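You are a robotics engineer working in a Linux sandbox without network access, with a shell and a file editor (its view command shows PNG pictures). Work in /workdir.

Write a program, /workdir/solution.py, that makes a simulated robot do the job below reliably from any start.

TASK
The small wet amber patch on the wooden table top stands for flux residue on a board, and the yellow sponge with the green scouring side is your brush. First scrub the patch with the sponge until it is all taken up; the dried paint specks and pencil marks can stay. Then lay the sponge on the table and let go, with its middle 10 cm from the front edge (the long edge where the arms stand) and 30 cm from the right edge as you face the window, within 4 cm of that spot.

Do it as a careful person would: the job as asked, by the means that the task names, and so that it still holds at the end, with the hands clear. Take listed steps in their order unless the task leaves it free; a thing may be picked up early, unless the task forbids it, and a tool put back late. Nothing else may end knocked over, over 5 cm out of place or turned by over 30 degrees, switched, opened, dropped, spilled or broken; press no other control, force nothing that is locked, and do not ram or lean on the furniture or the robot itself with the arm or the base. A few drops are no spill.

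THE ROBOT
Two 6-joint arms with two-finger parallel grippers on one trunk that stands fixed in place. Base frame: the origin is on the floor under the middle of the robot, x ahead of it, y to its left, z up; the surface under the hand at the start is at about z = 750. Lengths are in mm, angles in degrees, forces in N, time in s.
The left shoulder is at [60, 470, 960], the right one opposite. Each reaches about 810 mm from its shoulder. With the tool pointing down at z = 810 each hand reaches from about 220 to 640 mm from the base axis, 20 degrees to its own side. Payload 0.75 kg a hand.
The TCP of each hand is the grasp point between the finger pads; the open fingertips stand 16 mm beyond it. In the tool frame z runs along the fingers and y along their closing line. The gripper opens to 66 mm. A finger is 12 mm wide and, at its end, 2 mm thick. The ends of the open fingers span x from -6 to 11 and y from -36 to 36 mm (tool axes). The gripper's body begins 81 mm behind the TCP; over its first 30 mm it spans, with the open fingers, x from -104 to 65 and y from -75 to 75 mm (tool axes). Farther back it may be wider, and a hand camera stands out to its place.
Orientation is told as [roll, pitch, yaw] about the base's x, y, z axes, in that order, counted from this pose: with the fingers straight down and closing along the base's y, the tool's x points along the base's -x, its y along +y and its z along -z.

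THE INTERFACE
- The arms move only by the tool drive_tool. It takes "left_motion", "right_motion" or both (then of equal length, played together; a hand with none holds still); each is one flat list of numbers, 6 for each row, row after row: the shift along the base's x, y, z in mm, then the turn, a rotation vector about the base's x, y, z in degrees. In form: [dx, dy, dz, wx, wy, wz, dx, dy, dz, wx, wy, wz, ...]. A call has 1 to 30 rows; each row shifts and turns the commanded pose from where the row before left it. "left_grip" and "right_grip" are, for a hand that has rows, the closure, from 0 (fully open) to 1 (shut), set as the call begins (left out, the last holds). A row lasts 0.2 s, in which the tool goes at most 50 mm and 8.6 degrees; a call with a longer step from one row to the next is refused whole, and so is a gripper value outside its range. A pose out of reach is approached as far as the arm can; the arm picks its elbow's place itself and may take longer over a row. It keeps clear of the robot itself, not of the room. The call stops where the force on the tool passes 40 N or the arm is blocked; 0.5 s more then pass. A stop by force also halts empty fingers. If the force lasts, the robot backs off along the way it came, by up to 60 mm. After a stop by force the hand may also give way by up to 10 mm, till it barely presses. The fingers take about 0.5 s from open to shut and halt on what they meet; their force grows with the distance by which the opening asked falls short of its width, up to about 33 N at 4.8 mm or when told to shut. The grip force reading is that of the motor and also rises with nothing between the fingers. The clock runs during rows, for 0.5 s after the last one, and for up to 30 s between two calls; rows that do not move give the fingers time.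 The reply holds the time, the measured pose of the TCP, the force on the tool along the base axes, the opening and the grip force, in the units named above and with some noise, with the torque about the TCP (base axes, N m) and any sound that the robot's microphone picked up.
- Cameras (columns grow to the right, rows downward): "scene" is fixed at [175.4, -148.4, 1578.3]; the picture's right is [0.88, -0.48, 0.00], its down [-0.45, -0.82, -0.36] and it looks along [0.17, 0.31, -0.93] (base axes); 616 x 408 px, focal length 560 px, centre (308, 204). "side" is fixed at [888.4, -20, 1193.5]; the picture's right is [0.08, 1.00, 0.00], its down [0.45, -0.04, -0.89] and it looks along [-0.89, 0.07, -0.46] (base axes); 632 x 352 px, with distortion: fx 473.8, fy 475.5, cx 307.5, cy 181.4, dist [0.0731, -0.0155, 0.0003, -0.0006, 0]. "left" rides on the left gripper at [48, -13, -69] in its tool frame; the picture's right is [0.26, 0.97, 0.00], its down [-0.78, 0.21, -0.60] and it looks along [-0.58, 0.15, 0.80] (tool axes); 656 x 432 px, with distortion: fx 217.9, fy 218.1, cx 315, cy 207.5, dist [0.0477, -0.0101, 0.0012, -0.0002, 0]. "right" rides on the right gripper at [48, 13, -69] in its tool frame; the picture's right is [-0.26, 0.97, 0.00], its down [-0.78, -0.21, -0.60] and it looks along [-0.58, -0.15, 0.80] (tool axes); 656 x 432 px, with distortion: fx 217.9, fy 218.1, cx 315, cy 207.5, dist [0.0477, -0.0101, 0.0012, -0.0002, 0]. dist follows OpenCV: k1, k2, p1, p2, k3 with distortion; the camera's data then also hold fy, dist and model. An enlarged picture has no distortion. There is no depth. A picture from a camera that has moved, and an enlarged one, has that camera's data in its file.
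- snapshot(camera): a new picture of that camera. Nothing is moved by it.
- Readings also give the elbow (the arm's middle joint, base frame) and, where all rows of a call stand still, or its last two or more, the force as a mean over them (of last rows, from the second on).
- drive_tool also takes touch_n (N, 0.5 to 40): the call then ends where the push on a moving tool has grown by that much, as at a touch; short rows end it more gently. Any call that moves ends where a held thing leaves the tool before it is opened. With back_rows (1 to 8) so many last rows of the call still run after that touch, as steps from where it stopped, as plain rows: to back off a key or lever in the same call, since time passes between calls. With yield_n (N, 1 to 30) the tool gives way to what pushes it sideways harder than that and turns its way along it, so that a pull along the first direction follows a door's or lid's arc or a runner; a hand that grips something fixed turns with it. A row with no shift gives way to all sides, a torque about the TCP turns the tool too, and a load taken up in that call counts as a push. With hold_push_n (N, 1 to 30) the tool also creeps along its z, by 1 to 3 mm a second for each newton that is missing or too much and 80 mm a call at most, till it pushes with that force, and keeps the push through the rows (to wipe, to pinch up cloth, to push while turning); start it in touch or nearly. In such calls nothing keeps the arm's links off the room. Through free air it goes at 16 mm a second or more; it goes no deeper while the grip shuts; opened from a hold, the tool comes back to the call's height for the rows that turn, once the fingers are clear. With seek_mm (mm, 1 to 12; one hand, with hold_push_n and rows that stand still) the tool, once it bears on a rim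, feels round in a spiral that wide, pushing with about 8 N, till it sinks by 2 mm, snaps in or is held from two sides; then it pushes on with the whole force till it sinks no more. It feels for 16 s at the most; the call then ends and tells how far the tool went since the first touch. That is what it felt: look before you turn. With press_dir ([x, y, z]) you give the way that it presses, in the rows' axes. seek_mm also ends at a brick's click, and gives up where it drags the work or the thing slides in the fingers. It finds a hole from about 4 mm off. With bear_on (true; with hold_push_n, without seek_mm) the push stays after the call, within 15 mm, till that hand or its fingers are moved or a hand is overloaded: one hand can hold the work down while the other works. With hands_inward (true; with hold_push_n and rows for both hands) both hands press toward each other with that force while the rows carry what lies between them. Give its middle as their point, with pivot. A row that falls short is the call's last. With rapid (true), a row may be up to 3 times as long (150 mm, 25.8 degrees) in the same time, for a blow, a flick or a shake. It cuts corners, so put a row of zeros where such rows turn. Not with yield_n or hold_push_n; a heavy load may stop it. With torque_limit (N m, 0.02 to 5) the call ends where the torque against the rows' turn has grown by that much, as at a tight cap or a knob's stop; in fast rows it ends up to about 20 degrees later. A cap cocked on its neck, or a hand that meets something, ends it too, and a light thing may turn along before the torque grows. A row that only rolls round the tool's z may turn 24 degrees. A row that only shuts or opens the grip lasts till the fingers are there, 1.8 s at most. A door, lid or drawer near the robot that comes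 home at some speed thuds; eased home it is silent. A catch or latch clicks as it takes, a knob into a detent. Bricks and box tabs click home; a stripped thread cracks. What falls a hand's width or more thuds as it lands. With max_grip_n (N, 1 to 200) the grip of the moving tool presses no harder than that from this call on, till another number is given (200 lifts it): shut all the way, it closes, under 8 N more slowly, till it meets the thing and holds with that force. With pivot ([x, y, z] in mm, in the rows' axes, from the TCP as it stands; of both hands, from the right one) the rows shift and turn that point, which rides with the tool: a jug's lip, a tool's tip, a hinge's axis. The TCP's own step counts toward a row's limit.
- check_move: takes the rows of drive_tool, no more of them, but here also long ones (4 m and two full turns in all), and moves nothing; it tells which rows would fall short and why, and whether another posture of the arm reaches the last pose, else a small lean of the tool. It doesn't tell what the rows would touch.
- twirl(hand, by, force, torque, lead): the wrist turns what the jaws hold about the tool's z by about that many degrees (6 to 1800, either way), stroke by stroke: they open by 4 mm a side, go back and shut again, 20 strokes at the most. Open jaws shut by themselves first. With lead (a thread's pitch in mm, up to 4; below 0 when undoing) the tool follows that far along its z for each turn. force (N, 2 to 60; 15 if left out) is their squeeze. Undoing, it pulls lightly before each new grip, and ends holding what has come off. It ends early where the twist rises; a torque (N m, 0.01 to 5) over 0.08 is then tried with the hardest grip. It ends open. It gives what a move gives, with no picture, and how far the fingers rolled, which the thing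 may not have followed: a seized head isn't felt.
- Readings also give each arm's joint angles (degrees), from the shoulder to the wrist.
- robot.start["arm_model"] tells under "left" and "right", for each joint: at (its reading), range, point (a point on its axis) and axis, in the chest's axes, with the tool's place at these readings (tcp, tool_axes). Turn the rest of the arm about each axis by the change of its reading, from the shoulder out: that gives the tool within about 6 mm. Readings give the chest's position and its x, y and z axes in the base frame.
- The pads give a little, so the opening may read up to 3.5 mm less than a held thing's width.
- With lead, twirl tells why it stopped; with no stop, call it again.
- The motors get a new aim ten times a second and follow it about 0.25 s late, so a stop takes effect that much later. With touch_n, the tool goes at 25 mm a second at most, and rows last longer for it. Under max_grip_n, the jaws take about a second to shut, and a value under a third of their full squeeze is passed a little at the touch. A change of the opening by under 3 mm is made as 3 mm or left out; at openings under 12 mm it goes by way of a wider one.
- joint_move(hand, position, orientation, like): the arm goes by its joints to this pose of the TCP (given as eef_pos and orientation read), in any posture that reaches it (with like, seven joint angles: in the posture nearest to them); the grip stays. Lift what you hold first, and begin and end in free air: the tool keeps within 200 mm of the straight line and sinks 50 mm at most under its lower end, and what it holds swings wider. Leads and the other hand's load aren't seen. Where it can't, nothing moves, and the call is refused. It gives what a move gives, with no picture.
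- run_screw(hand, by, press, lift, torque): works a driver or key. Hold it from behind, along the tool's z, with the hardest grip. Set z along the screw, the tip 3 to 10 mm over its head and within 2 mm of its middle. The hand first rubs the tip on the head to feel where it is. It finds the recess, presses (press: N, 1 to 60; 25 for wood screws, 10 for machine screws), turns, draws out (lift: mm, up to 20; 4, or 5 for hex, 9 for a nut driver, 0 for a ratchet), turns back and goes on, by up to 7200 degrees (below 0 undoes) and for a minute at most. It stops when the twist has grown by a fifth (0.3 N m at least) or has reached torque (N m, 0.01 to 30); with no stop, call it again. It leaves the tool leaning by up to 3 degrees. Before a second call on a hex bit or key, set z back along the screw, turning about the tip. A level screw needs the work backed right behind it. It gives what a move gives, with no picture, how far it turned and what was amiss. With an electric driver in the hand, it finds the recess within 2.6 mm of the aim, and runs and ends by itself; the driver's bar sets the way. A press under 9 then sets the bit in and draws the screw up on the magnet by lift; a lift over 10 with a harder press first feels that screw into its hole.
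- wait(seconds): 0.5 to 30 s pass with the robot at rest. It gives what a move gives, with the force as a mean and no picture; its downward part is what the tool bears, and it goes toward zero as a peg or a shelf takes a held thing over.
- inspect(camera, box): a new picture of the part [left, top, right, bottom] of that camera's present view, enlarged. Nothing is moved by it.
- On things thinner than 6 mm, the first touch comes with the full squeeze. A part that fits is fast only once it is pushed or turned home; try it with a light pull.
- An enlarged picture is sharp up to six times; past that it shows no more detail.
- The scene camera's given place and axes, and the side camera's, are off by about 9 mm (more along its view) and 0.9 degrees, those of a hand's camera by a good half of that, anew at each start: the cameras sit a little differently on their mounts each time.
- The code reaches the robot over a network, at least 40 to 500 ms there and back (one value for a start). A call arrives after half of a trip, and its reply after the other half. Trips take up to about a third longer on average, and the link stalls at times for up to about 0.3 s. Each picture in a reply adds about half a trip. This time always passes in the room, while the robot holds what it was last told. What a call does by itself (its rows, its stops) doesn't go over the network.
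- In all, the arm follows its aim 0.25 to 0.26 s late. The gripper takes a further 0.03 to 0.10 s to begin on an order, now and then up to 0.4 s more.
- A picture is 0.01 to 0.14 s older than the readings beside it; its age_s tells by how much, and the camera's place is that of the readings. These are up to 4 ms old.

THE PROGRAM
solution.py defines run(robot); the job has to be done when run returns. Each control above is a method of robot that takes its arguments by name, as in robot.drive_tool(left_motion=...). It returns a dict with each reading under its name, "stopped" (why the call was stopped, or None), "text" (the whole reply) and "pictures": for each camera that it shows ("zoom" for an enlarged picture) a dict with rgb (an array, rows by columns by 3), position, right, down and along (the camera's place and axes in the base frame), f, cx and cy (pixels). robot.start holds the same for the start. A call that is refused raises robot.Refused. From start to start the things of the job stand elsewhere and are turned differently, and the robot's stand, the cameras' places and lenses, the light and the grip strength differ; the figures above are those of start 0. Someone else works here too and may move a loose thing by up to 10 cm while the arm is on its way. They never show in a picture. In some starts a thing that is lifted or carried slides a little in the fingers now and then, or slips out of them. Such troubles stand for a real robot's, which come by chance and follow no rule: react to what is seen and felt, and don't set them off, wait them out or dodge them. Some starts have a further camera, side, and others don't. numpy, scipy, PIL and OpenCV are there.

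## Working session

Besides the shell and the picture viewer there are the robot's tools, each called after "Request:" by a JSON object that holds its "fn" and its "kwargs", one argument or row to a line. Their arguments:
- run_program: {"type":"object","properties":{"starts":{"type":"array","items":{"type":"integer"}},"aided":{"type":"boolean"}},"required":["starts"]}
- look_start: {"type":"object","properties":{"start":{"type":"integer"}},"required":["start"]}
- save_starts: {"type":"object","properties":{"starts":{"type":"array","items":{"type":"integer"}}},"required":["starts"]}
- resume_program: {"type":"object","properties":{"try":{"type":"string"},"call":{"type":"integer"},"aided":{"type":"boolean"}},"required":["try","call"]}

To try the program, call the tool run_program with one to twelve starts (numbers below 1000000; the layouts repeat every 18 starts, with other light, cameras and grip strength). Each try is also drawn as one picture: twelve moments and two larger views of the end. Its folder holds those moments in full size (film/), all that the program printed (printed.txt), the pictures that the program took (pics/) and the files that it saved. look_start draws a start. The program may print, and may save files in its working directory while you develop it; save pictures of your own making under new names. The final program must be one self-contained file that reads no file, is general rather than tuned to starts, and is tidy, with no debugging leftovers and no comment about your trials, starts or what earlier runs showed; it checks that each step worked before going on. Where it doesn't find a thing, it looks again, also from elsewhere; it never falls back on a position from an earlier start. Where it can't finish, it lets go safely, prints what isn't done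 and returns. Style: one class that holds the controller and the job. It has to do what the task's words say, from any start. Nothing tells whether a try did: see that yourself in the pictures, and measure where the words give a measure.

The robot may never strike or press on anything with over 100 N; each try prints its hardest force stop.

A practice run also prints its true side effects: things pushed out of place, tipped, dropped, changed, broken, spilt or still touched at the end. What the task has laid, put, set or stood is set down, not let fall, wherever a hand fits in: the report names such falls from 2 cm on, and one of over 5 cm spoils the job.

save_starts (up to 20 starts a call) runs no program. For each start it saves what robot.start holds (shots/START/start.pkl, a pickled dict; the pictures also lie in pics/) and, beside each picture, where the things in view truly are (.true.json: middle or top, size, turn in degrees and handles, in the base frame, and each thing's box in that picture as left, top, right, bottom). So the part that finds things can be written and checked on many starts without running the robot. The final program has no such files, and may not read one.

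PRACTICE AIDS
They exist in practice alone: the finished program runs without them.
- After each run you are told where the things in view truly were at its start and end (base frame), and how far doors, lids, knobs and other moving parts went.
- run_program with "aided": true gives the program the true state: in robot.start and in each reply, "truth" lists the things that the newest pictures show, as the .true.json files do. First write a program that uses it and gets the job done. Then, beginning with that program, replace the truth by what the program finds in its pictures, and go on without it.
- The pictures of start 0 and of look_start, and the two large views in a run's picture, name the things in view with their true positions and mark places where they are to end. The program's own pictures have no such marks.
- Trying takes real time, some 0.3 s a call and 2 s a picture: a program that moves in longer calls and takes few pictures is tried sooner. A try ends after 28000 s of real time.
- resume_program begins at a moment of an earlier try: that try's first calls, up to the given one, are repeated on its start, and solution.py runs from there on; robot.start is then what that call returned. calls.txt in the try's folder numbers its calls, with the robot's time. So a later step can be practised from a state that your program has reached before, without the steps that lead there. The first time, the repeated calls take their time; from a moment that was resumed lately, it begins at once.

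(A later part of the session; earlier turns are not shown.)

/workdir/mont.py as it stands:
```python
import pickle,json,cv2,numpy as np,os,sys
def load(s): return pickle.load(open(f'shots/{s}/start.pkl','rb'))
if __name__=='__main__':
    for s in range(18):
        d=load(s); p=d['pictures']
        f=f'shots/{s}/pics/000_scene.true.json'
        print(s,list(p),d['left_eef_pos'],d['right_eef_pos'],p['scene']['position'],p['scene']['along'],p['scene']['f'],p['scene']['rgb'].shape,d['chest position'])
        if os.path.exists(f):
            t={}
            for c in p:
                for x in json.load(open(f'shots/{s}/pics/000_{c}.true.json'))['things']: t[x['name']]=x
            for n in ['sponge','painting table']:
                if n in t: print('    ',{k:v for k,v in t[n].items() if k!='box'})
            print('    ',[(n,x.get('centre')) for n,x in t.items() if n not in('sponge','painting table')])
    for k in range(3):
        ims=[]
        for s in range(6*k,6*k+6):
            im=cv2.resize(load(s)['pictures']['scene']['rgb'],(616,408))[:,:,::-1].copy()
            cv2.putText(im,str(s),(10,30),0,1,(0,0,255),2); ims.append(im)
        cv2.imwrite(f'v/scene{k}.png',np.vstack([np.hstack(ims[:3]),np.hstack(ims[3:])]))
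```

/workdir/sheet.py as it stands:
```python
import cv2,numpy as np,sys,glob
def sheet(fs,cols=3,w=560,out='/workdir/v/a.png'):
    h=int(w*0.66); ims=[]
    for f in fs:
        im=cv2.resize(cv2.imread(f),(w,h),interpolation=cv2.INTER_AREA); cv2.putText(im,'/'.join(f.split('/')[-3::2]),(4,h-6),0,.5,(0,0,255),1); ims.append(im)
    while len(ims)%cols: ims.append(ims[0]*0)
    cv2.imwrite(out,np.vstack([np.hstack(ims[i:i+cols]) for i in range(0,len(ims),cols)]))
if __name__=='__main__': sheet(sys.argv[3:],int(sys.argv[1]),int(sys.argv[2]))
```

```bash
cd /workdir; echo START7; head -24 runs/007_start7/printed.txt | cut -c1-150; echo START10; head -64 runs/007_start10/printed.txt | cut -c1-150
```

```text
START7
  fingertips left [ 2.5  0.  -1.9] 0.19
   left 8.1 sponge [223.6  10.6 771. ] [-1.1  1.6 81.8] rms 0.28 in hand [  -2.2   -6.1 -127.4] [-0.   1.9 81.9]
on top 14.0 [224.7, 10.8, 797.5] [-0.2, -0.1, -0.1] F [-1.0, 1.5, 4.9] w 25.9 0.1 None
drawn 16.7 [283.4, 11.2, 796.6] [0.0, 0.1, 0.3] F [-8.5, 15.9, 3.4] w 25.9 0.0 None
   left 22.1 sponge [281.1  11.4 772. ] [-2.5  3.2 83.4] rms 0.28 in hand [  -2.3    1.7 -126. ] [-2.6  3.3 83.3]
   left 27.5 sponge [283.6  15.6 771.6] [  1.6   1.6 -96.1] rms 0.29 in hand [ -4.8   1.4 -81.4] [1.7 2.  0.8]
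   left 29.2 sponge [283.3  16.3 770. ] [  1.3   1.  -96.2] rms 0.31 in hand [  0.3  -2.5 -45.9] [-0.3 -0.5  0. ]
   left 32.8 sponge [283.1  16.4 769.8] [  1.5   0.9 -96.1] rms 0.3 in hand [  1.1  -1.1 -43.2] [ 0.5 -0.3  0.1]
   left 35.5 sponge [282.6  17.  769. ] [  2.2   0.4 -96.3] rms 0.34 in hand [  0.1  -2.2 -26.9] [ 0.6 -0.3 -0.5]
   left 37.0 sponge [278.5  17.  773.2] [ 16.7  -0.4 -95.9] rms 0.83 in hand [ 0.1 -1.7 -6.2] [15.1 -1.  -0. ]
gripped 44.9 [277.1, 17.0, 776.1] [1.3, 0.8, -96.2] F [-2.6, 2.0, 6.4] w 32.6 9.9 None
carried 53.8 [332.2, 55.6, 803.8] [1.6, -1.1, 0.8] F [9.4, -15.1, -3.8] w 17.9 9.9 None
carried 55.9 [317.3, 146.8, 808.8] [0.8, -1.1, 0.1] F [7.5, -11.9, -6.4] w 17.9 10.0 None
down 62.1 [319.1, 147.3, 783.1] [1.2, -1.7, 0.1] F [-5.3, 10.9, 10.9] w 17.0 9.7 None
scrubbed 67.7 [314.8, 143.9, 780.9] [1.3, -1.4, 0.1] F [6.9, -7.7, 7.5] w 17.0 11.1 None
scrubbed 73.2 [302.7, 144.1, 781.1] [1.4, -1.5, 0.0] F [6.5, -7.8, 7.5] w 16.8 11.3 None
scrubbed 78.8 [330.5, 143.7, 781.3] [1.4, -1.2, 0.0] F [5.2, -7.4, 7.3] w 16.6 11.1 None
carried 87.3 [296.7, 297.0, 804.9] [1.4, -1.2, -0.1] F [3.3, -1.4, 5.9] w 16.6 11.0 None
carried 93.2 [239.9, -20.4, 805.7] [0.8, -1.5, -0.1] F [-6.8, 17.8, 1.6] w 16.6 10.8 None
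down 98.5 [239.9, -19.1, 782.9] [0.4, -1.7, 0.2] F [-1.7, 6.4, 8.0] w 16.3 9.8 None
slack 100.9 [240.0, -18.6, 786.3] [1.1, -1.6, -0.1] F [-5.2, 14.5, 5.2] w 16.3 10.4 None
   left 102.8 sponge [235.1 -34.6 790.4] [76.4  9.6 -2.7] rms 1.72 in hand [ -4.2 -14.5   3.9] [75.5 11.2 -2.8]
   left 104.2 sponge [241.6 -28.5 783. ] [80.8  2.  -2.1] rms 1.78 in hand [  3.4 -10.1  -4.4] [79.3  3.3 -2. ]
   left 105.5 sponge [243.1 -50.8 784.5] [  8.9 -12.7  -3. ] rms 0.8 in hand [  5.7 -34.4  -7.1] [  6.9 -11.6  -2.5]
START10
  fingertips right [ -2.   15.2 -64.9] 6.89
   right 8.2 sponge [ 404.1 -221.3  779.7] [-2.9  4.1 57.1] rms 0.45 in hand [ -15.8   19.5 -120.6] [-2.7  4.3 57.2]
  fingertips right [ -2.1  15.2 -64.1] 7.03
   right 12.4 sponge [ 400.9 -230.   778.7] [-2.9  5.2 56.2] rms 0.29 in hand [-10.4  -1.8 -80.3] [-2.9  5.5 -1.4]
  fingertips right [ -2.1  15.1 -63.9] 6.91
   right 15.1 sponge [ 400.5 -229.2  779.3] [-2.9  5.1 56.2] rms 0.27 in hand [  7.8   3.6 -78.7] [-0.3 -0.3 -0. ]
  fingertips right [ -2.   15.2 -64. ] 6.92
   right 15.1 sponge [ 400.6 -229.2  779.3] [-3.   5.1 56.2] rms 0.28 in hand [  7.8   3.5 -78.7] [-0.4 -0.3 -0. ]
  fingertips right [ -1.9  15.1 -63.8] 6.91
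   right 15.1 sponge [ 400.6 -229.2  779.4] [-3.   5.2 56.1] rms 0.26 in hand [  7.8   3.6 -78.6] [-0.4 -0.2 -0.1]
  fingertips right [ -1.9  15.1 -63.8] 6.91
   right 15.1 sponge [ 400.5 -229.2  779.4] [-2.8  5.1 56.2] rms 0.27 in hand [  7.8   3.6 -78.7] [-0.2 -0.3 -0. ]
  fingertips right [ -1.9  15.4 -64.9] 6.91
   right 18.6 sponge [ 403.5 -220.7  777.1] [-3.   1.1 57.4] rms 0.29 in hand [   6.2   11.7 -108.6] [-2.8 -1.4 56.9]
  fingertips right [ -2.2  15.  -63.2] 7.08
   right 23.1 sponge [ 400.9 -228.8  779.7] [-3.8  6.5 55.7] rms 0.36 in hand [ -3.2   2.  -79.4] [-1.1  1.7 -2. ]
  fingertips right [-5.1 -6.2  5. ] 0.29
   right 27.3 sponge [ 408.6 -228.3  771.7] [-2.7  3.5 56.2] rms 0.34 in hand [ 10.7  -3.5 -50.3] [ 1.  -3.1  0.3]
   right 28.7 sponge [ 408.8 -228.5  770.7] [-1.9  2.5 56.9] rms 0.41 in hand [  3.3   1.9 -45.5] [ 0.9 -1.2  0.9]
   right 30.2 sponge [ 408.8 -228.5  769.1] [-1.3  1.4 57.2] rms 0.43 in hand [  2.4   1.5 -27.1] [ 0.6 -1.3  0. ]
   right 31.8 sponge [ 409.2 -228.8  768. ] [-1.1  0.5 57.6] rms 0.47 in hand [  0.6   0.2 -10.1] [ 0.6 -2.1  0.4]
gripped 39.6 [408.6, -229.6, 776.2] [-1.8, 2.3, 57.0] F [-0.7, -1.0, 5.4] w 33.5 10.0 None
carried 46.7 [339.6, -12.6, 805.9] [-2.9, -1.5, -0.2] F [4.6, 8.6, 2.7] w 29.2 9.8 None
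down 50.9 [340.8, -14.4, 779.3] [-2.2, -1.5, 0.3] F [-2.7, -2.9, 7.6] w 29.5 10.1 None
slack 53.3 [340.8, -15.2, 782.1] [-3.0, -1.3, 0.2] F [-11.5, -21.2, 2.2] w 29.2 9.6 None
   right 55.7 sponge [342.3 -14.7 767.6] [0.  0.2 0.5] rms 0.38 in hand [  1.    0.6 -14.3] [2.8 1.5 0.3]
   right 57.1 sponge [341.4 -16.5 768. ] [1.2 0.1 2.1] rms 0.4 in hand [  2.1   1.2 -15.7] [4.8 0.7 2.1]
   right 58.5 sponge [341.1 -16.6 767.7] [-0.1  0.2  2.6] rms 0.4 in hand [  2.1   2.  -20. ] [4.  0.4 2.6]
   right 59.8 sponge [341.3 -16.6 768.3] [-0.2  0.2  2.7] rms 0.4 in hand [  2.7   2.7 -23.5] [4.4 0.1 2.7]
   right 61.2 sponge [341.2 -16.4 768.5] [-0.5  0.4  2.6] rms 0.41 in hand [  2.3   0.3 -32.9] [4.2 0.2 2.6]
   right 62.6 sponge [341.6 -16.5 768.9] [-0.6  0.6  2.6] rms 0.43 in hand [  2.8   0.8 -38.8] [4.4 0.3 2.7]
   right 64.0 sponge [341.3 -16.4 769.2] [-0.9  0.8  2.6] rms 0.4 in hand [  2.3  -0.3 -49.4] [4.1 0.5 2.4]
  fingertips left [ -1.4 -14.4 -63.9] 7.5
   left 71.9 sponge [342.7 -36.6 771.9] [-2.8  1.6  3.8] rms 0.23 in hand [   1.7  -25.5 -124.4] [-3.   1.6  3.7]
  fingertips left [-0.6  2.2 -3.7] 0.18
   left 74.1 sponge [342.  -34.3 773.1] [-1.2  0.6  4.1] rms 0.23 in hand [ -0.1   1.7 -78.4] [-1.7  0.9  0.4]
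   left 74.1 sponge [342.1 -34.3 773.1] [-1.2  0.6  4.1] rms 0.23 in hand [ -0.1   1.7 -78.4] [-1.7  0.9  0.4]
   left 74.1 sponge [342.1 -34.3 773. ] [-1.5  0.6  4.1] rms 0.23 in hand [ -0.1   1.7 -78.5] [-2.   0.9  0.4]
   left 74.1 sponge [342.1 -34.3 773. ] [-1.5  0.6  4.1] rms 0.22 in hand [ -0.1   1.7 -78.5] [-1.9  0.9  0.4]
   left 74.1 sponge [342.1 -34.3 773.1] [-1.4  0.7  4.1] rms 0.23 in hand [ -0.1   1.7 -78.4] [-1.9  1.   0.4]
   left 77.4 sponge [342.9 -35.4 774.5] [-1.7  1.2  4.2] rms 0.18 in hand [   4.5   -3.6 -111.3] [-3.   0.7  4.2]
   left 79.2 sponge [342.2 -33.7 773.1] [-1.4  0.5  4.1] rms 0.24 in hand [  0.4   2.4 -77. ] [-0.2 -0.4  0.1]
   left 85.8 sponge [341.1 -32.9 771.6] [-1.6  0.1  4. ] rms 0.29 in hand [ -0.3   2.2 -45. ] [-0.3 -0.6 -0.2]
   left 93.4 sponge [341.3 -33.  772.2] [-1.7  0.2  3.9] rms 0.28 in hand [ -0.7   2.9 -45.5] [ 0.4  0.3 -0.2]
   left 94.8 sponge [341.2 -32.7 771.9] [-1.7  0.2  4. ] rms 0.28 in hand [ -0.1   0.8 -45.6] [-0.   0.1 -0.1]
   left 97.9 sponge [340.4 -32.2 771.3] [-1.8 -0.2  3.9] rms 0.27 in hand [ -1.1   1.5 -31.2] [ 0.4 -0.1  0.2]
   left 100.7 sponge [340.7 -30.7 771.5] [-10.9  -1.4   3.7] rms 4.75 in hand [-1.6  2.  -9.8] [-8.8 -1.5 -0.5]
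   left 106.3 sponge [341.7 -37.7 775.9] [-1.9  1.8  5.2] rms 0.2 in hand [  -1.3   -2.3 -134.9] [-1.   2.3  5.3]
   left 108.4 sponge [340.6 -35.8 773.3] [-1.3  0.8  5.2] rms 0.22 in hand [  0.5   4.2 -81.7] [0.3 0.8 0.6]
   left 108.4 sponge [340.6 -35.9 773.4] [-1.3  0.8  5.2] rms 0.22 in hand [  0.5   4.2 -81.6] [0.3 0.8 0.6]
   left 108.4 sponge [340.6 -35.9 773.4] [-1.4  0.8  5.2] rms 0.23 in hand [  0.5   4.2 -81.6] [0.2 0.8 0.6]
   left 108.4 sponge [340.6 -35.9 773.3] [-1.3  0.8  5.2] rms 0.22 in hand [  0.5   4.2 -81.7] [0.3 0.8 0.6]
   left 108.4 sponge [340.6 -35.9 773.4] [-1.4  0.8  5.2] rms 0.23 in hand [  0.5   4.2 -81.6] [0.2 0.7 0.6]
   right 115.7 sponge [340.2 -18.9 774.2] [1.  2.6 4. ] rms 0.27 in hand [   0.1   20.6 -123.8] [1.2 3.1 4.1]
   right 117.8 sponge [339.9 -18.3 771.5] [-0.3  1.6  3.8] rms 0.34 in hand [ -1.7   7.1 -82.3] [3.  2.5 0.2]
   right 120.3 sponge [339.9 -18.7 771.2] [-0.3  1.7  3.8] rms 0.35 in hand [  2.4   1.  -77. ] [ 0.1 -0.2 -0.1]
   right 123.3 sponge [340.  -18.7 769.5] [-0.2  1.   3.8] rms 0.43 in hand [  0.9   0.3 -45.5] [-0.3 -0.5  0. ]
   right 124.9 sponge [339.8 -18.6 768.4] [0.1 0.4 3.8] rms 0.43 in hand [ -0.    0.7 -24.7] [ 0.6 -0.7  0. ]
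   right 126.5 sponge [339.8 -18.7 767.7] [0.1 0.2 3.8] rms 0.41 in hand [ -0.7   0.2 -11.7] [ 0.4 -0.7 -0. ]
gripped 134.4 [339.6, -19.0, 777.6] [-0.1, 1.0, 3.4] F [-1.5, -2.7, 5.8] w 32.4 8.7 None
carried 138.9 [340.5, -13.6, 811.4] [0.2, 0.7, 0.2] F [-3.2, -4.8, -6.8] w 32.8 8.3 None
down 145.1 [339.8, -14.0, 781.4] [0.1, 0.7, -0.1] F [-0.5, -1.7, 6.9] w 28.8 10.3 None
slack 147.5 [338.9, -14.1, 784.0] [-0.4, 1.2, -0.2] F [-8.4, -12.9, 3.5] w 28.8 10.0 None
   right 149.9 sponge [338.3 -13.2 767.9] [ 0.1  0.4 -0.1] rms 0.41 in hand [ -0.4   0.6 -15.9] [ 0.4 -0.8  0.1]
```

```bash
cd /workdir; echo START16; head -48 runs/007_start16/printed.txt | cut -c1-150; for s in 7 10 16; do ls runs/007_start$s/pics/*.png | xargs -n1 basename | sed 's/.png//' | tr '\n' ' '; echo; done
```

```text
START16
  fingertips right [  0.8  13.7 -64.4] 9.35
   right 8.3 sponge [ 332.8 -107.6  775.2] [-1.9  3.2 24.9] rms 0.29 in hand [   7.5   10.  -125.9] [-1.6  3.7 24.9]
  fingertips right [  3.4  15.2 -69. ] 8.82
   right 12.2 sponge [ 331.7 -108.3  772.8] [-0.8  2.3 25. ] rms 0.34 in hand [ -1.5  -0.7 -82.6] [-1.   2.3 -0.1]
  fingertips right [ 0.  -5.9 -0.8] 0.18
   right 14.2 sponge [ 334.1 -113.5  771.6] [-1.1  1.5 25. ] rms 0.41 in hand [  1.8  -5.  -44.6] [-0.4 -0.8  0.1]
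   right 21.2 sponge [ 334.1 -113.7  771.8] [-1.   1.5 25.1] rms 0.37 in hand [  2.5   1.1 -43.6] [ 0.  -0.4  0.1]
   right 24.6 sponge [ 334.5 -114.   770.8] [-2.4  0.6 25. ] rms 0.49 in hand [ -0.5  -0.3 -30.5] [-1.6 -0.4 -0.1]
   right 26.5 sponge [ 334.2 -113.5  770.1] [-2.   0.1 25. ] rms 0.46 in hand [ 1.6  0.6 -9.5] [-1.  -1.3 -0.3]
gripped 34.7 [332.1, -115.2, 777.8] [-1.0, 1.6, 24.7] F [0.2, -0.2, 5.7] w 32.8 9.2 None
carried 42.4 [301.0, -14.8, 808.2] [-1.5, 0.7, 0.1] F [1.8, 1.9, 4.3] w 29.0 9.8 None
down 46.8 [300.0, -16.6, 780.6] [-1.6, 0.7, 0.1] F [0.2, 0.0, 7.4] w 29.2 10.3 None
slack 53.5 [299.2, -17.0, 782.5] [-2.2, 0.8, -0.4] F [-3.1, -5.9, -3.7] w 29.2 9.5 None
   right 55.6 sponge [300.9 -17.5 769.8] [-0.3  0.9 -0.6] rms 0.37 in hand [  2.4  -0.3 -13.2] [ 1.8  0.1 -0.3]
   right 57.3 sponge [300.5 -18.4 769.9] [-0.5  0.9  0.8] rms 0.36 in hand [  3.3   0.2 -14.6] [ 2.1 -0.3  1.2]
   right 59.0 sponge [300.3 -18.4 770.2] [-0.4  1.2  0.8] rms 0.38 in hand [  3.3   1.1 -22.5] [ 2.4 -0.3  1.1]
   right 60.6 sponge [300.3 -18.4 771. ] [-0.6  1.3  0.7] rms 0.37 in hand [  2.6  -0.2 -31.5] [ 2.2 -0.1  1. ]
   right 62.3 sponge [300.2 -18.4 771.3] [-0.6  1.6  0.7] rms 0.37 in hand [  3.1   0.8 -40.8] [2.2 0.2 1. ]
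   right 64.0 sponge [300.3 -18.6 771.8] [-0.7  1.9  0.7] rms 0.37 in hand [  2.7   0.2 -50.4] [2.1 0.4 1. ]
  fingertips left [-8.6  1.9  2.6] 0.37
   left 72.6 sponge [301.1 -17.  776.6] [ 1.1  2.6 -1.7] rms 0.34 in hand [  -0.    -2.5 -118.4] [ 0.7  3.1 -1.9]
   left 76.2 sponge [301.  -17.2 774.3] [ 1.2  1.8 -1.8] rms 0.37 in hand [  0.3  -1.2 -80.6] [ 1.3  2.  -0.1]
   left 79.7 sponge [301.2 -17.6 771.9] [ 1.4  1.1 -1.8] rms 0.46 in hand [  1.   -1.7 -45.1] [ 0.1 -0.7 -0. ]
   left 79.7 sponge [301.2 -17.7 772. ] [ 1.5  1.1 -1.8] rms 0.46 in hand [  1.   -1.7 -45. ] [ 0.2 -0.7  0. ]
   left 79.7 sponge [301.1 -17.7 772. ] [ 1.3  1.1 -1.8] rms 0.46 in hand [  1.   -1.7 -45.1] [ 0.  -0.7  0. ]
   left 79.7 sponge [301.2 -17.7 772. ] [ 1.4  1.1 -1.8] rms 0.45 in hand [  1.1  -1.7 -45.1] [ 0.1 -0.7 -0. ]
   left 79.7 sponge [301.2 -17.7 771.9] [ 1.4  1.1 -1.8] rms 0.48 in hand [  1.1  -1.7 -45.1] [ 0.1 -0.7  0. ]
   left 85.5 sponge [301.3 -16.9 776.8] [ 1.5  2.7 -1.6] rms 0.33 in hand [  -0.9    1.6 -124.7] [ 1.7  2.8 -1.6]
   left 89.3 sponge [301.1 -17.4 774.1] [ 1.5  1.8 -1.7] rms 0.39 in hand [  3.8  -3.7 -79.8] [-0.1  0.3  0.1]
   left 89.3 sponge [301.  -17.5 774.2] [ 1.1  1.8 -1.7] rms 0.4 in hand [  3.8  -3.7 -79.7] [-0.5  0.3  0. ]
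   left 91.8 sponge [301.1 -17.4 771.8] [ 1.4  1.  -1.8] rms 0.46 in hand [  1.5  -0.1 -44.8] [ 0.5 -0.7 -0. ]
   left 95.0 sponge [301.  -17.7 770.9] [ 1.2  0.7 -1.9] rms 0.46 in hand [ -0.4  -0.9 -27.8] [-0.1 -0.1  0. ]
   left 98.2 sponge [302.4 -18.2 769.8] [ 1.1  0.2 -3.5] rms 0.43 in hand [ 1.3 -0.1 -6. ] [-0.1 -0.7 -1.8]
gripped 106.5 [300.9, -18.7, 776.0] [1.3, 0.9, -1.6] F [6.2, -12.8, 1.9] w 32.3 9.8 None
carried 113.6 [332.4, 54.3, 811.2] [0.8, 1.1, 0.1] F [6.9, -12.3, -4.1] w 33.6 8.4 None
carried 116.1 [316.7, 147.4, 807.0] [1.1, 1.2, -0.2] F [5.6, -9.2, -6.3] w 30.2 9.5 None
down 122.1 [317.4, 146.9, 774.1] [1.2, 1.2, 0.1] F [-2.9, 3.2, 10.2] w 30.4 11.2 None
scrubbed 127.8 [315.9, 138.9, 770.5] [0.7, 1.0, -0.4] F [8.1, -16.7, 3.5] w 30.4 11.6 None
scrubbed 133.5 [301.7, 138.5, 769.6] [0.5, 0.9, -0.4] F [8.6, -17.2, 4.9] w 31.3 10.9 None
scrubbed 138.3 [335.4, 159.5, 767.4] [1.8, 1.3, 0.0] F [9.1, -13.8, 0.6] w 29.6 11.4 stopped in row 21 (left hand): the force on the tool passed its l
carried 146.5 [297.9, 293.9, 811.6] [-0.2, 0.6, 0.0] F [2.1, -1.6, 1.3] w 29.2 11.7 None
carried 153.1 [241.1, -20.0, 805.2] [1.5, 0.5, 0.0] F [-7.2, 20.4, 1.1] w 29.2 12.0 None
down 158.9 [239.8, -20.9, 772.9] [1.5, 0.9, -0.1] F [-0.2, -0.2, 6.8] w 29.2 12.8 None
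slack 165.5 [239.6, -20.3, 774.1] [1.8, 1.0, -0.2] F [2.5, -8.2, -3.1] w 29.2 11.7 None
   left 167.7 sponge [240.3 -20.8 769.6] [ 1.1  0.5 -0.7] rms 0.53 in hand [ 0.8 -0.9 -4.8] [-0.7 -0.5 -0.5]
   left 169.3 sponge [239.8 -18.9 769.9] [ 0.8  0.4 -1.5] rms 0.53 in hand [ 1.1 -0.9 -5.8] [-1.7 -0.8 -1.3]
   left 171.0 sponge [240.  -19.  770.3] [ 1.3  0.5 -1.6] rms 0.51 in hand [  1.1  -0.4 -15.2] [-1.2 -0.7 -1.4]
   left 172.7 sponge [240.1 -19.6 771.1] [ 1.8  1.  -1.1] rms 0.52 in hand [  1.2  -0.9 -24.1] [-0.8 -0.2 -0.9]
000_left 000_right 000_scene 000_side 003_scene 005_left 012_left 015_left 021_left 026_left 028_left 033_left 036_left 038_left 047_left 067_left 068_scene 069_zoom 080_left 083_left 085_left 087_left 089_left 091_left 094_left 099_right 102_right 106_right 108_right 111_right 113_right 119_scene 121_left 123_left 
000_left 000_right 000_scene 000_side 003_scene 006_right 011_right 014_right 015_right 016_right 017_right 020_right 024_right 029_right 031_right 034_right 036_right 052_right 054_right 056_right 058_right 061_right 063_right 065_right 070_left 074_left 075_left 076_left 077_left 078_left 081_left 085_left 092_left 100_left 102_left 106_left 110_left 116_left 119_left 120_left 121_left 122_left 123_left 127_right 130_right 134_right 137_right 139_right 142_right 156_right 159_right 161_right 163_right 165_right 167_right 170_right 174_left 178_left 183_left 191_left 195_left 199_left 204_left 207_left 208_left 209_left 210_left 214_left 221_left 225_left 226_left 227_left 
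000_left 000_right 000_scene 000_side 004_scene 006_right 011_right 013_right 021_right 024_right 027_right 048_right 050_right 052_right 055_right 057_right 059_right 065_left 069_left 073_left 074_left 075_left 076_left 077_left 082_left 087_left 088_left 090_left 094_left 097_left 106_left 123_left 124_scene 125_zoom 139_left 141_left 143_left 145_left 148_left 150_left 155_right 158_right 162_right 164_right 166_right 168_right 174_scene 177_left 180_left 
```

```bash
cd /workdir; a=runs/007_start7/pics; b=runs/007_start10/pics; c=runs/007_start16/pics; python3 sheet.py 4 440 $a/036_left.png $a/038_left.png $a/047_left.png $a/080_left.png $b/106_left.png $b/110_left.png $b/006_right.png $b/070_left.png $c/097_left.png $c/123_left.png $c/148_left.png $c/150_left.png
```

```text
(no output)
```

View /workdir/v/a.png

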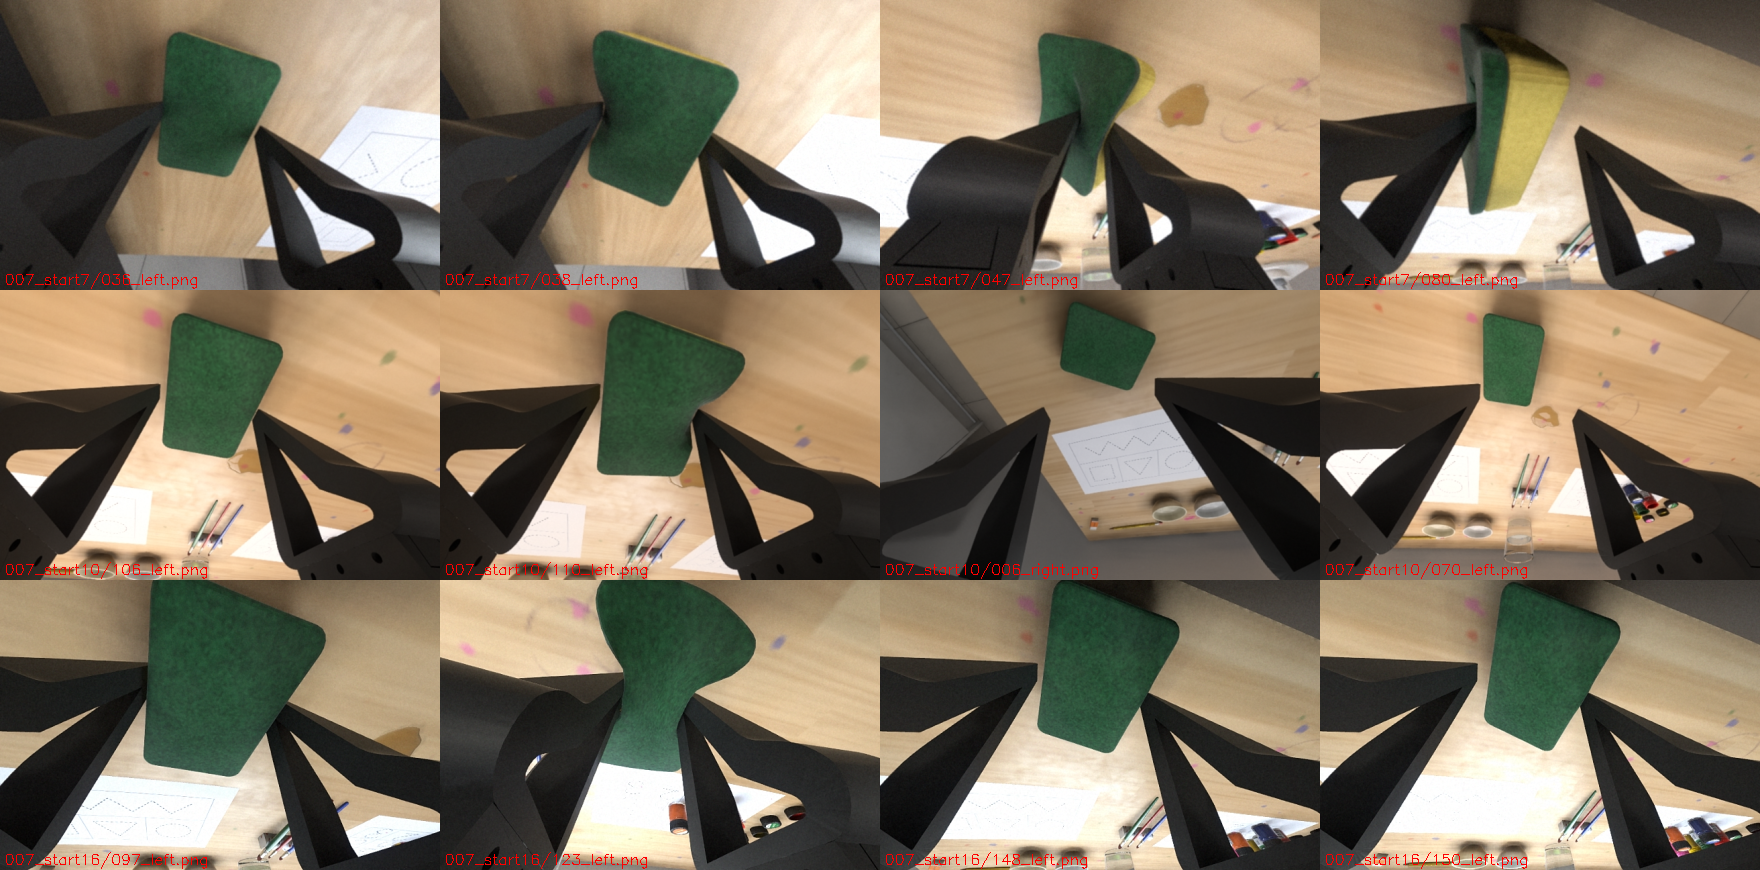

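```bash
cd /workdir; cat > kin.py <<'E'
import numpy as np
from scipy.spatial.transform import Rotation as Rot
def fk(m,q):
    R=Rot.identity(); t=np.zeros(3); P=[];A=[]
    for at,p,a,v in zip(m['at'],m['point'],m['axis'],q):
        if not np.any(a): continue
        p=R.apply(p)+t; a=R.apply(a); P.append(p);A.append(a)
        S=Rot.from_rotvec(a*np.radians(v-at)); R=S*R; t=S.apply(t-p)+p
    tcp=R.apply(m['tcp'])+t
    J=np.array([np.r_[np.cross(a,tcp-p)*np.pi/180,a] for p,a in zip(P,A)]).T
    return tcp,J
E
python3 - <<'E'
import pickle,numpy as np
from kin import *
from mont import load
np.set_printoptions(suppress=True,linewidth=200,precision=2)
m=load(2)['arm_model']['right']
log=pickle.load(open('runs/004_start2/log.pkl','rb'))
q0=None
for tag,st,o in log:
    if 'clock' not in o: continue
    q=o['right_joint angles']; tcp,J=fk(m,q)
    R=Rot.from_euler('xyz',o['right_orientation'],degrees=True)
    e=np.r_[st['p']-o['right_eef_pos'],(st['R']*R.inv()).as_rotvec(degrees=True)]
    print(tag,st['p'],'e_j',np.linalg.solve(J,e),'q',np.delete(q,2),o['right_ft_force'])
print(J)
E
```

```text
go [349. -73. 900.] e_j [ 0.47  0.67 -1.11 -0.44  0.16  0.22] q [53.5 30.  77.4  0.5 72.8 20. ] [-9.9, -15.5, -0.8]
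wait [349. -73. 900.] e_j [ 0.42  0.53 -0.9  -0.47  0.32  0.37] q [53.5 30.1 77.3  0.5 72.6 19.9] [-8.8, -11.6, 0.7]
go [349. -73. 850.] e_j [ 0.43  1.06 -0.69 -0.5   0.43  0.45] q [53.5 33.2 80.9  0.5 65.2 19.8] [3.4, 3.8, 5.6]
go [349. -73. 820.] e_j [ 0.43  1.22 -0.94 -0.53  0.52  0.6 ] q [53.5 35.8 82.6  0.5 60.9 19.7] [2.3, 3.0, 5.4]
go [350. -73. 820.] e_j [ 0.32  1.11 -1.19 -0.5   0.66  0.48] q [53.5 36.  82.7  0.5 60.8 19.6] [-1.5, -2.0, 4.3]
go [351. -73. 820.] e_j [ 0.23  1.2  -1.44 -0.5   0.82  0.48] q [53.5 36.  82.7  0.5 60.8 19.5] [-5.2, -6.3, 2.3]
go [352. -73. 820.] e_j [ 0.09  1.03 -1.46 -0.47  0.78  0.44] q [53.5 36.2 82.7  0.5 60.8 19.5] [-9.2, -12.4, 1.8]
go [353. -73. 820.] e_j [ 0.09  1.09 -1.61 -0.5   0.78  0.45] q [53.5 36.3 82.6  0.5 60.9 19.3] [-12.1, -14.4, 0.7]
go [355. -73. 820.] e_j [ 0.05  0.99 -1.47 -0.5   0.74  0.4 ] q [53.3 36.6 82.1  0.5 61.1 19.2] [-11.8, -14.1, 0.5]
go [357. -73. 820.] e_j [ 0.13  1.01 -1.5  -0.51  0.74  0.59] q [53.1 36.8 81.7  0.5 61.3 18.9] [-12.6, -14.2, 1.2]
go [359. -73. 820.] e_j [ 0.03  1.06 -1.64 -0.51  0.83  0.49] q [53.  37.  81.4  0.5 61.4 18.8] [-12.7, -14.0, 2.4]
go [357. -73. 820.] e_j [ 0.27  0.86 -1.27 -0.5   0.65  0.72] q [52.9 37.  81.4  0.5 61.5 18.8] [-5.4, -6.3, 0.8]
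go [355. -73. 820.] e_j [ 0.4   0.64 -0.86 -0.5   0.47  0.76] q [53.  37.  81.3  0.5 61.5 18.8] [0.9, -1.9, 2.1]
go [353. -73. 820.] e_j [ 0.38  0.39 -0.73 -0.54  0.5   0.76] q [53.2 37.  81.7  0.6 61.2 19. ] [6.3, 6.4, 3.3]
go [351. -73. 820.] e_j [ 0.43  0.16 -0.46 -0.58  0.36  0.82] q [53.4 37.  81.8  0.6 61.1 19.3] [6.1, 7.0, 1.3]
go [349. -73. 820.] e_j [ 0.37 -0.05 -0.64 -0.59  0.44  0.77] q [53.6 37.  82.3  0.6 60.9 19.5] [7.4, 8.6, 0.8]
go [347. -73. 820.] e_j [ 0.37 -0.23 -0.73 -0.56  0.49  0.76] q [53.8 37.  82.9  0.6 60.7 19.7] [8.4, 10.6, -1.0]
go [345. -73. 820.] e_j [ 0.33 -0.43 -0.76 -0.53  0.49  0.71] q [54.  37.  83.2  0.6 60.5 19.9] [9.9, 11.9, -2.2]
go [349. -73. 820.] e_j [ 0.01 -0.02 -1.51 -0.54  0.85  0.39] q [53.9 37.  83.2  0.6 60.5 19.8] [-6.5, -7.3, -2.6]
go [349. -72. 820.] e_j [ 0.08  0.09 -1.59 -0.53  0.82  0.46] q [53.9 37.  83.1  0.6 60.6 19.8] [-7.9, -9.1, -3.2]
go [349. -71. 820.] e_j [ 0.13  0.28 -1.72 -0.49  0.85  0.5 ] q [53.9 37.  82.9  0.6 60.7 19.8] [-6.8, -9.7, -2.3]
go [349. -70. 820.] e_j [ 0.25  0.35 -1.7  -0.56  0.88  0.64] q [53.9 37.  82.7  0.6 60.8 19.8] [-7.6, -10.8, -1.1]
go [349. -69. 820.] e_j [ 0.31  0.55 -1.53 -0.55  0.83  0.7 ] q [53.9 37.  82.2  0.6 61.  19.8] [-8.4, -12.6, -1.0]
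go [349. -67. 820.] e_j [ 0.42  0.82 -1.7  -0.58  0.94  0.82] q [53.9 37.  81.9  0.6 61.1 19.8] [-9.5, -13.8, 1.2]
go [349. -65. 820.] e_j [ 0.41  1.1  -1.64 -0.61  0.84  0.82] q [54.1 37.  81.2  0.6 61.5 20. ] [-9.7, -15.7, 1.9]
go [349. -63. 820.] e_j [ 0.38  1.1  -1.79 -0.61  0.99  0.78] q [54.3 37.3 80.8  0.6 61.6 20.2] [-10.4, -15.2, 0.4]
go [349. -65. 820.] e_j [ 0.23  0.78 -1.2  -0.61  0.72  0.63] q [54.3 37.3 80.7  0.6 61.6 20.2] [-5.4, -7.9, 1.3]
go [349. -67. 820.] e_j [ 0.09  0.49 -0.67 -0.6   0.47  0.49] q [54.3 37.3 80.8  0.6 61.6 20.1] [-2.0, 1.8, 1.3]
go [349. -69. 820.] e_j [ 0.05  0.21 -0.55 -0.61  0.32  0.46] q [54.2 37.3 81.2  0.6 61.5 20. ] [4.7, 8.9, 1.5]
go [349. -71. 820.] e_j [-0.02 -0.1  -0.67 -0.56  0.31  0.36] q [54.1 37.3 81.9  0.6 61.3 20. ] [6.8, 11.7, -0.7]
go [349. -73. 820.] e_j [-0.03 -0.36 -0.36 -0.56  0.26  0.35] q [54.  37.3 82.1  0.6 61.1 19.8] [7.6, 11.4, -0.4]
go [349. -75. 820.] e_j [ 0.07 -0.61 -0.66 -0.57  0.48  0.47] q [53.7 37.3 82.9  0.6 60.6 19.6] [8.7, 13.0, -2.6]
go [349. -77. 820.] e_j [ 0.08 -0.9  -0.59 -0.54  0.48  0.47] q [53.6 37.3 83.4  0.6 60.4 19.4] [10.2, 14.2, -3.3]
go [349. -73. 820.] e_j [ 0.37 -0.36 -1.47 -0.53  0.82  0.75] q [53.6 37.3 83.3  0.6 60.5 19.4] [-5.7, -8.0, -4.1]
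go [349. -73. 821.] e_j [ 0.36 -0.44 -1.47 -0.53  0.9   0.75] q [53.6 37.3 83.2  0.6 60.6 19.4] [-3.0, -5.3, -4.5]
go [349. -73. 822.] e_j [ 0.38 -0.47 -1.52 -0.57  0.9   0.79] q [53.6 37.3 83.2  0.6 60.8 19.4] [-1.5, -4.7, -5.1]
go [349. -73. 823.] e_j [ 0.39 -0.56 -1.52 -0.61  0.88  0.71] q [53.6 37.2 83.1  0.6 60.9 19.5] [-2.1, -3.2, -6.2]
go [349. -73. 824.] e_j [ 0.36 -0.69 -1.35 -0.58  0.63  0.67] q [53.6 37.2 83.   0.6 61.2 19.5] [-3.3, -4.7, -6.3]
go [349. -73. 826.] e_j [ 0.37 -0.86 -1.39 -0.61  0.74  0.79] q [53.6 37.2 83.   0.6 61.3 19.5] [-2.1, -3.2, -6.5]
go [349. -73. 828.] e_j [ 0.35 -1.01 -1.42 -0.58  0.71  0.75] q [53.6 37.2 82.9  0.6 61.7 19.5] [-2.9, -3.1, -8.2]
go [349. -73. 830.] e_j [ 0.36 -1.24 -1.26 -0.61  0.67  0.78] q [53.6 37.2 82.7  0.6 62.  19.5] [-2.0, -3.2, -8.6]
go [349. -73. 828.] e_j [ 0.34 -0.98 -1.21 -0.57  0.46  0.74] q [53.6 37.1 82.7  0.6 62.  19.5] [1.1, 1.8, -4.8]
go [349. -73. 826.] e_j [ 0.35 -0.77 -1.1  -0.6   0.36  0.76] q [53.6 37.1 82.7  0.6 61.8 19.5] [1.0, 1.0, -3.3]
go [349. -73. 824.] e_j [ 0.33 -0.5  -1.09 -0.56  0.48  0.72] q [53.6 37.1 82.6  0.6 61.4 19.5] [3.1, 3.3, -2.6]
go [349. -73. 822.] e_j [ 0.36 -0.35 -0.91 -0.63  0.28  0.78] q [53.6 37.1 82.6  0.6 61.3 19.5] [0.5, 0.8, -1.2]
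go [349. -73. 820.] e_j [ 0.34 -0.09 -0.95 -0.63  0.38  0.76] q [53.6 37.1 82.6  0.6 61.  19.5] [2.4, 2.3, -0.6]
go [349. -73. 818.] e_j [ 0.32  0.12 -0.9  -0.63  0.45  0.74] q [53.6 37.1 82.6  0.6 60.7 19.5] [2.5, 3.8, 1.0]
go [349. -73. 816.] e_j [ 0.34  0.26 -0.74 -0.66  0.36  0.78] q [53.6 37.1 82.6  0.6 60.4 19.5] [2.6, 3.5, 1.8]
go [349. -73. 820.] e_j [ 0.3  -0.12 -0.92 -0.59  0.8   0.71] q [53.6 37.1 82.7  0.6 60.6 19.5] [1.0, -0.5, -1.3]
[[-6.87 -1.51 -3.61 -2.43 -2.08  0.  ]
 [ 5.02 -2.04 -4.9   1.81 -2.79 -0.  ]
 [ 0.   -8.51 -4.52  0.03  0.02 -0.  ]
 [ 0.   -0.8  -0.8   0.51 -0.8  -0.01]
 [ 0.    0.59  0.59  0.7   0.6  -0.  ]
 [ 1.    0.    0.   -0.5   0.01 -1.  ]]
```

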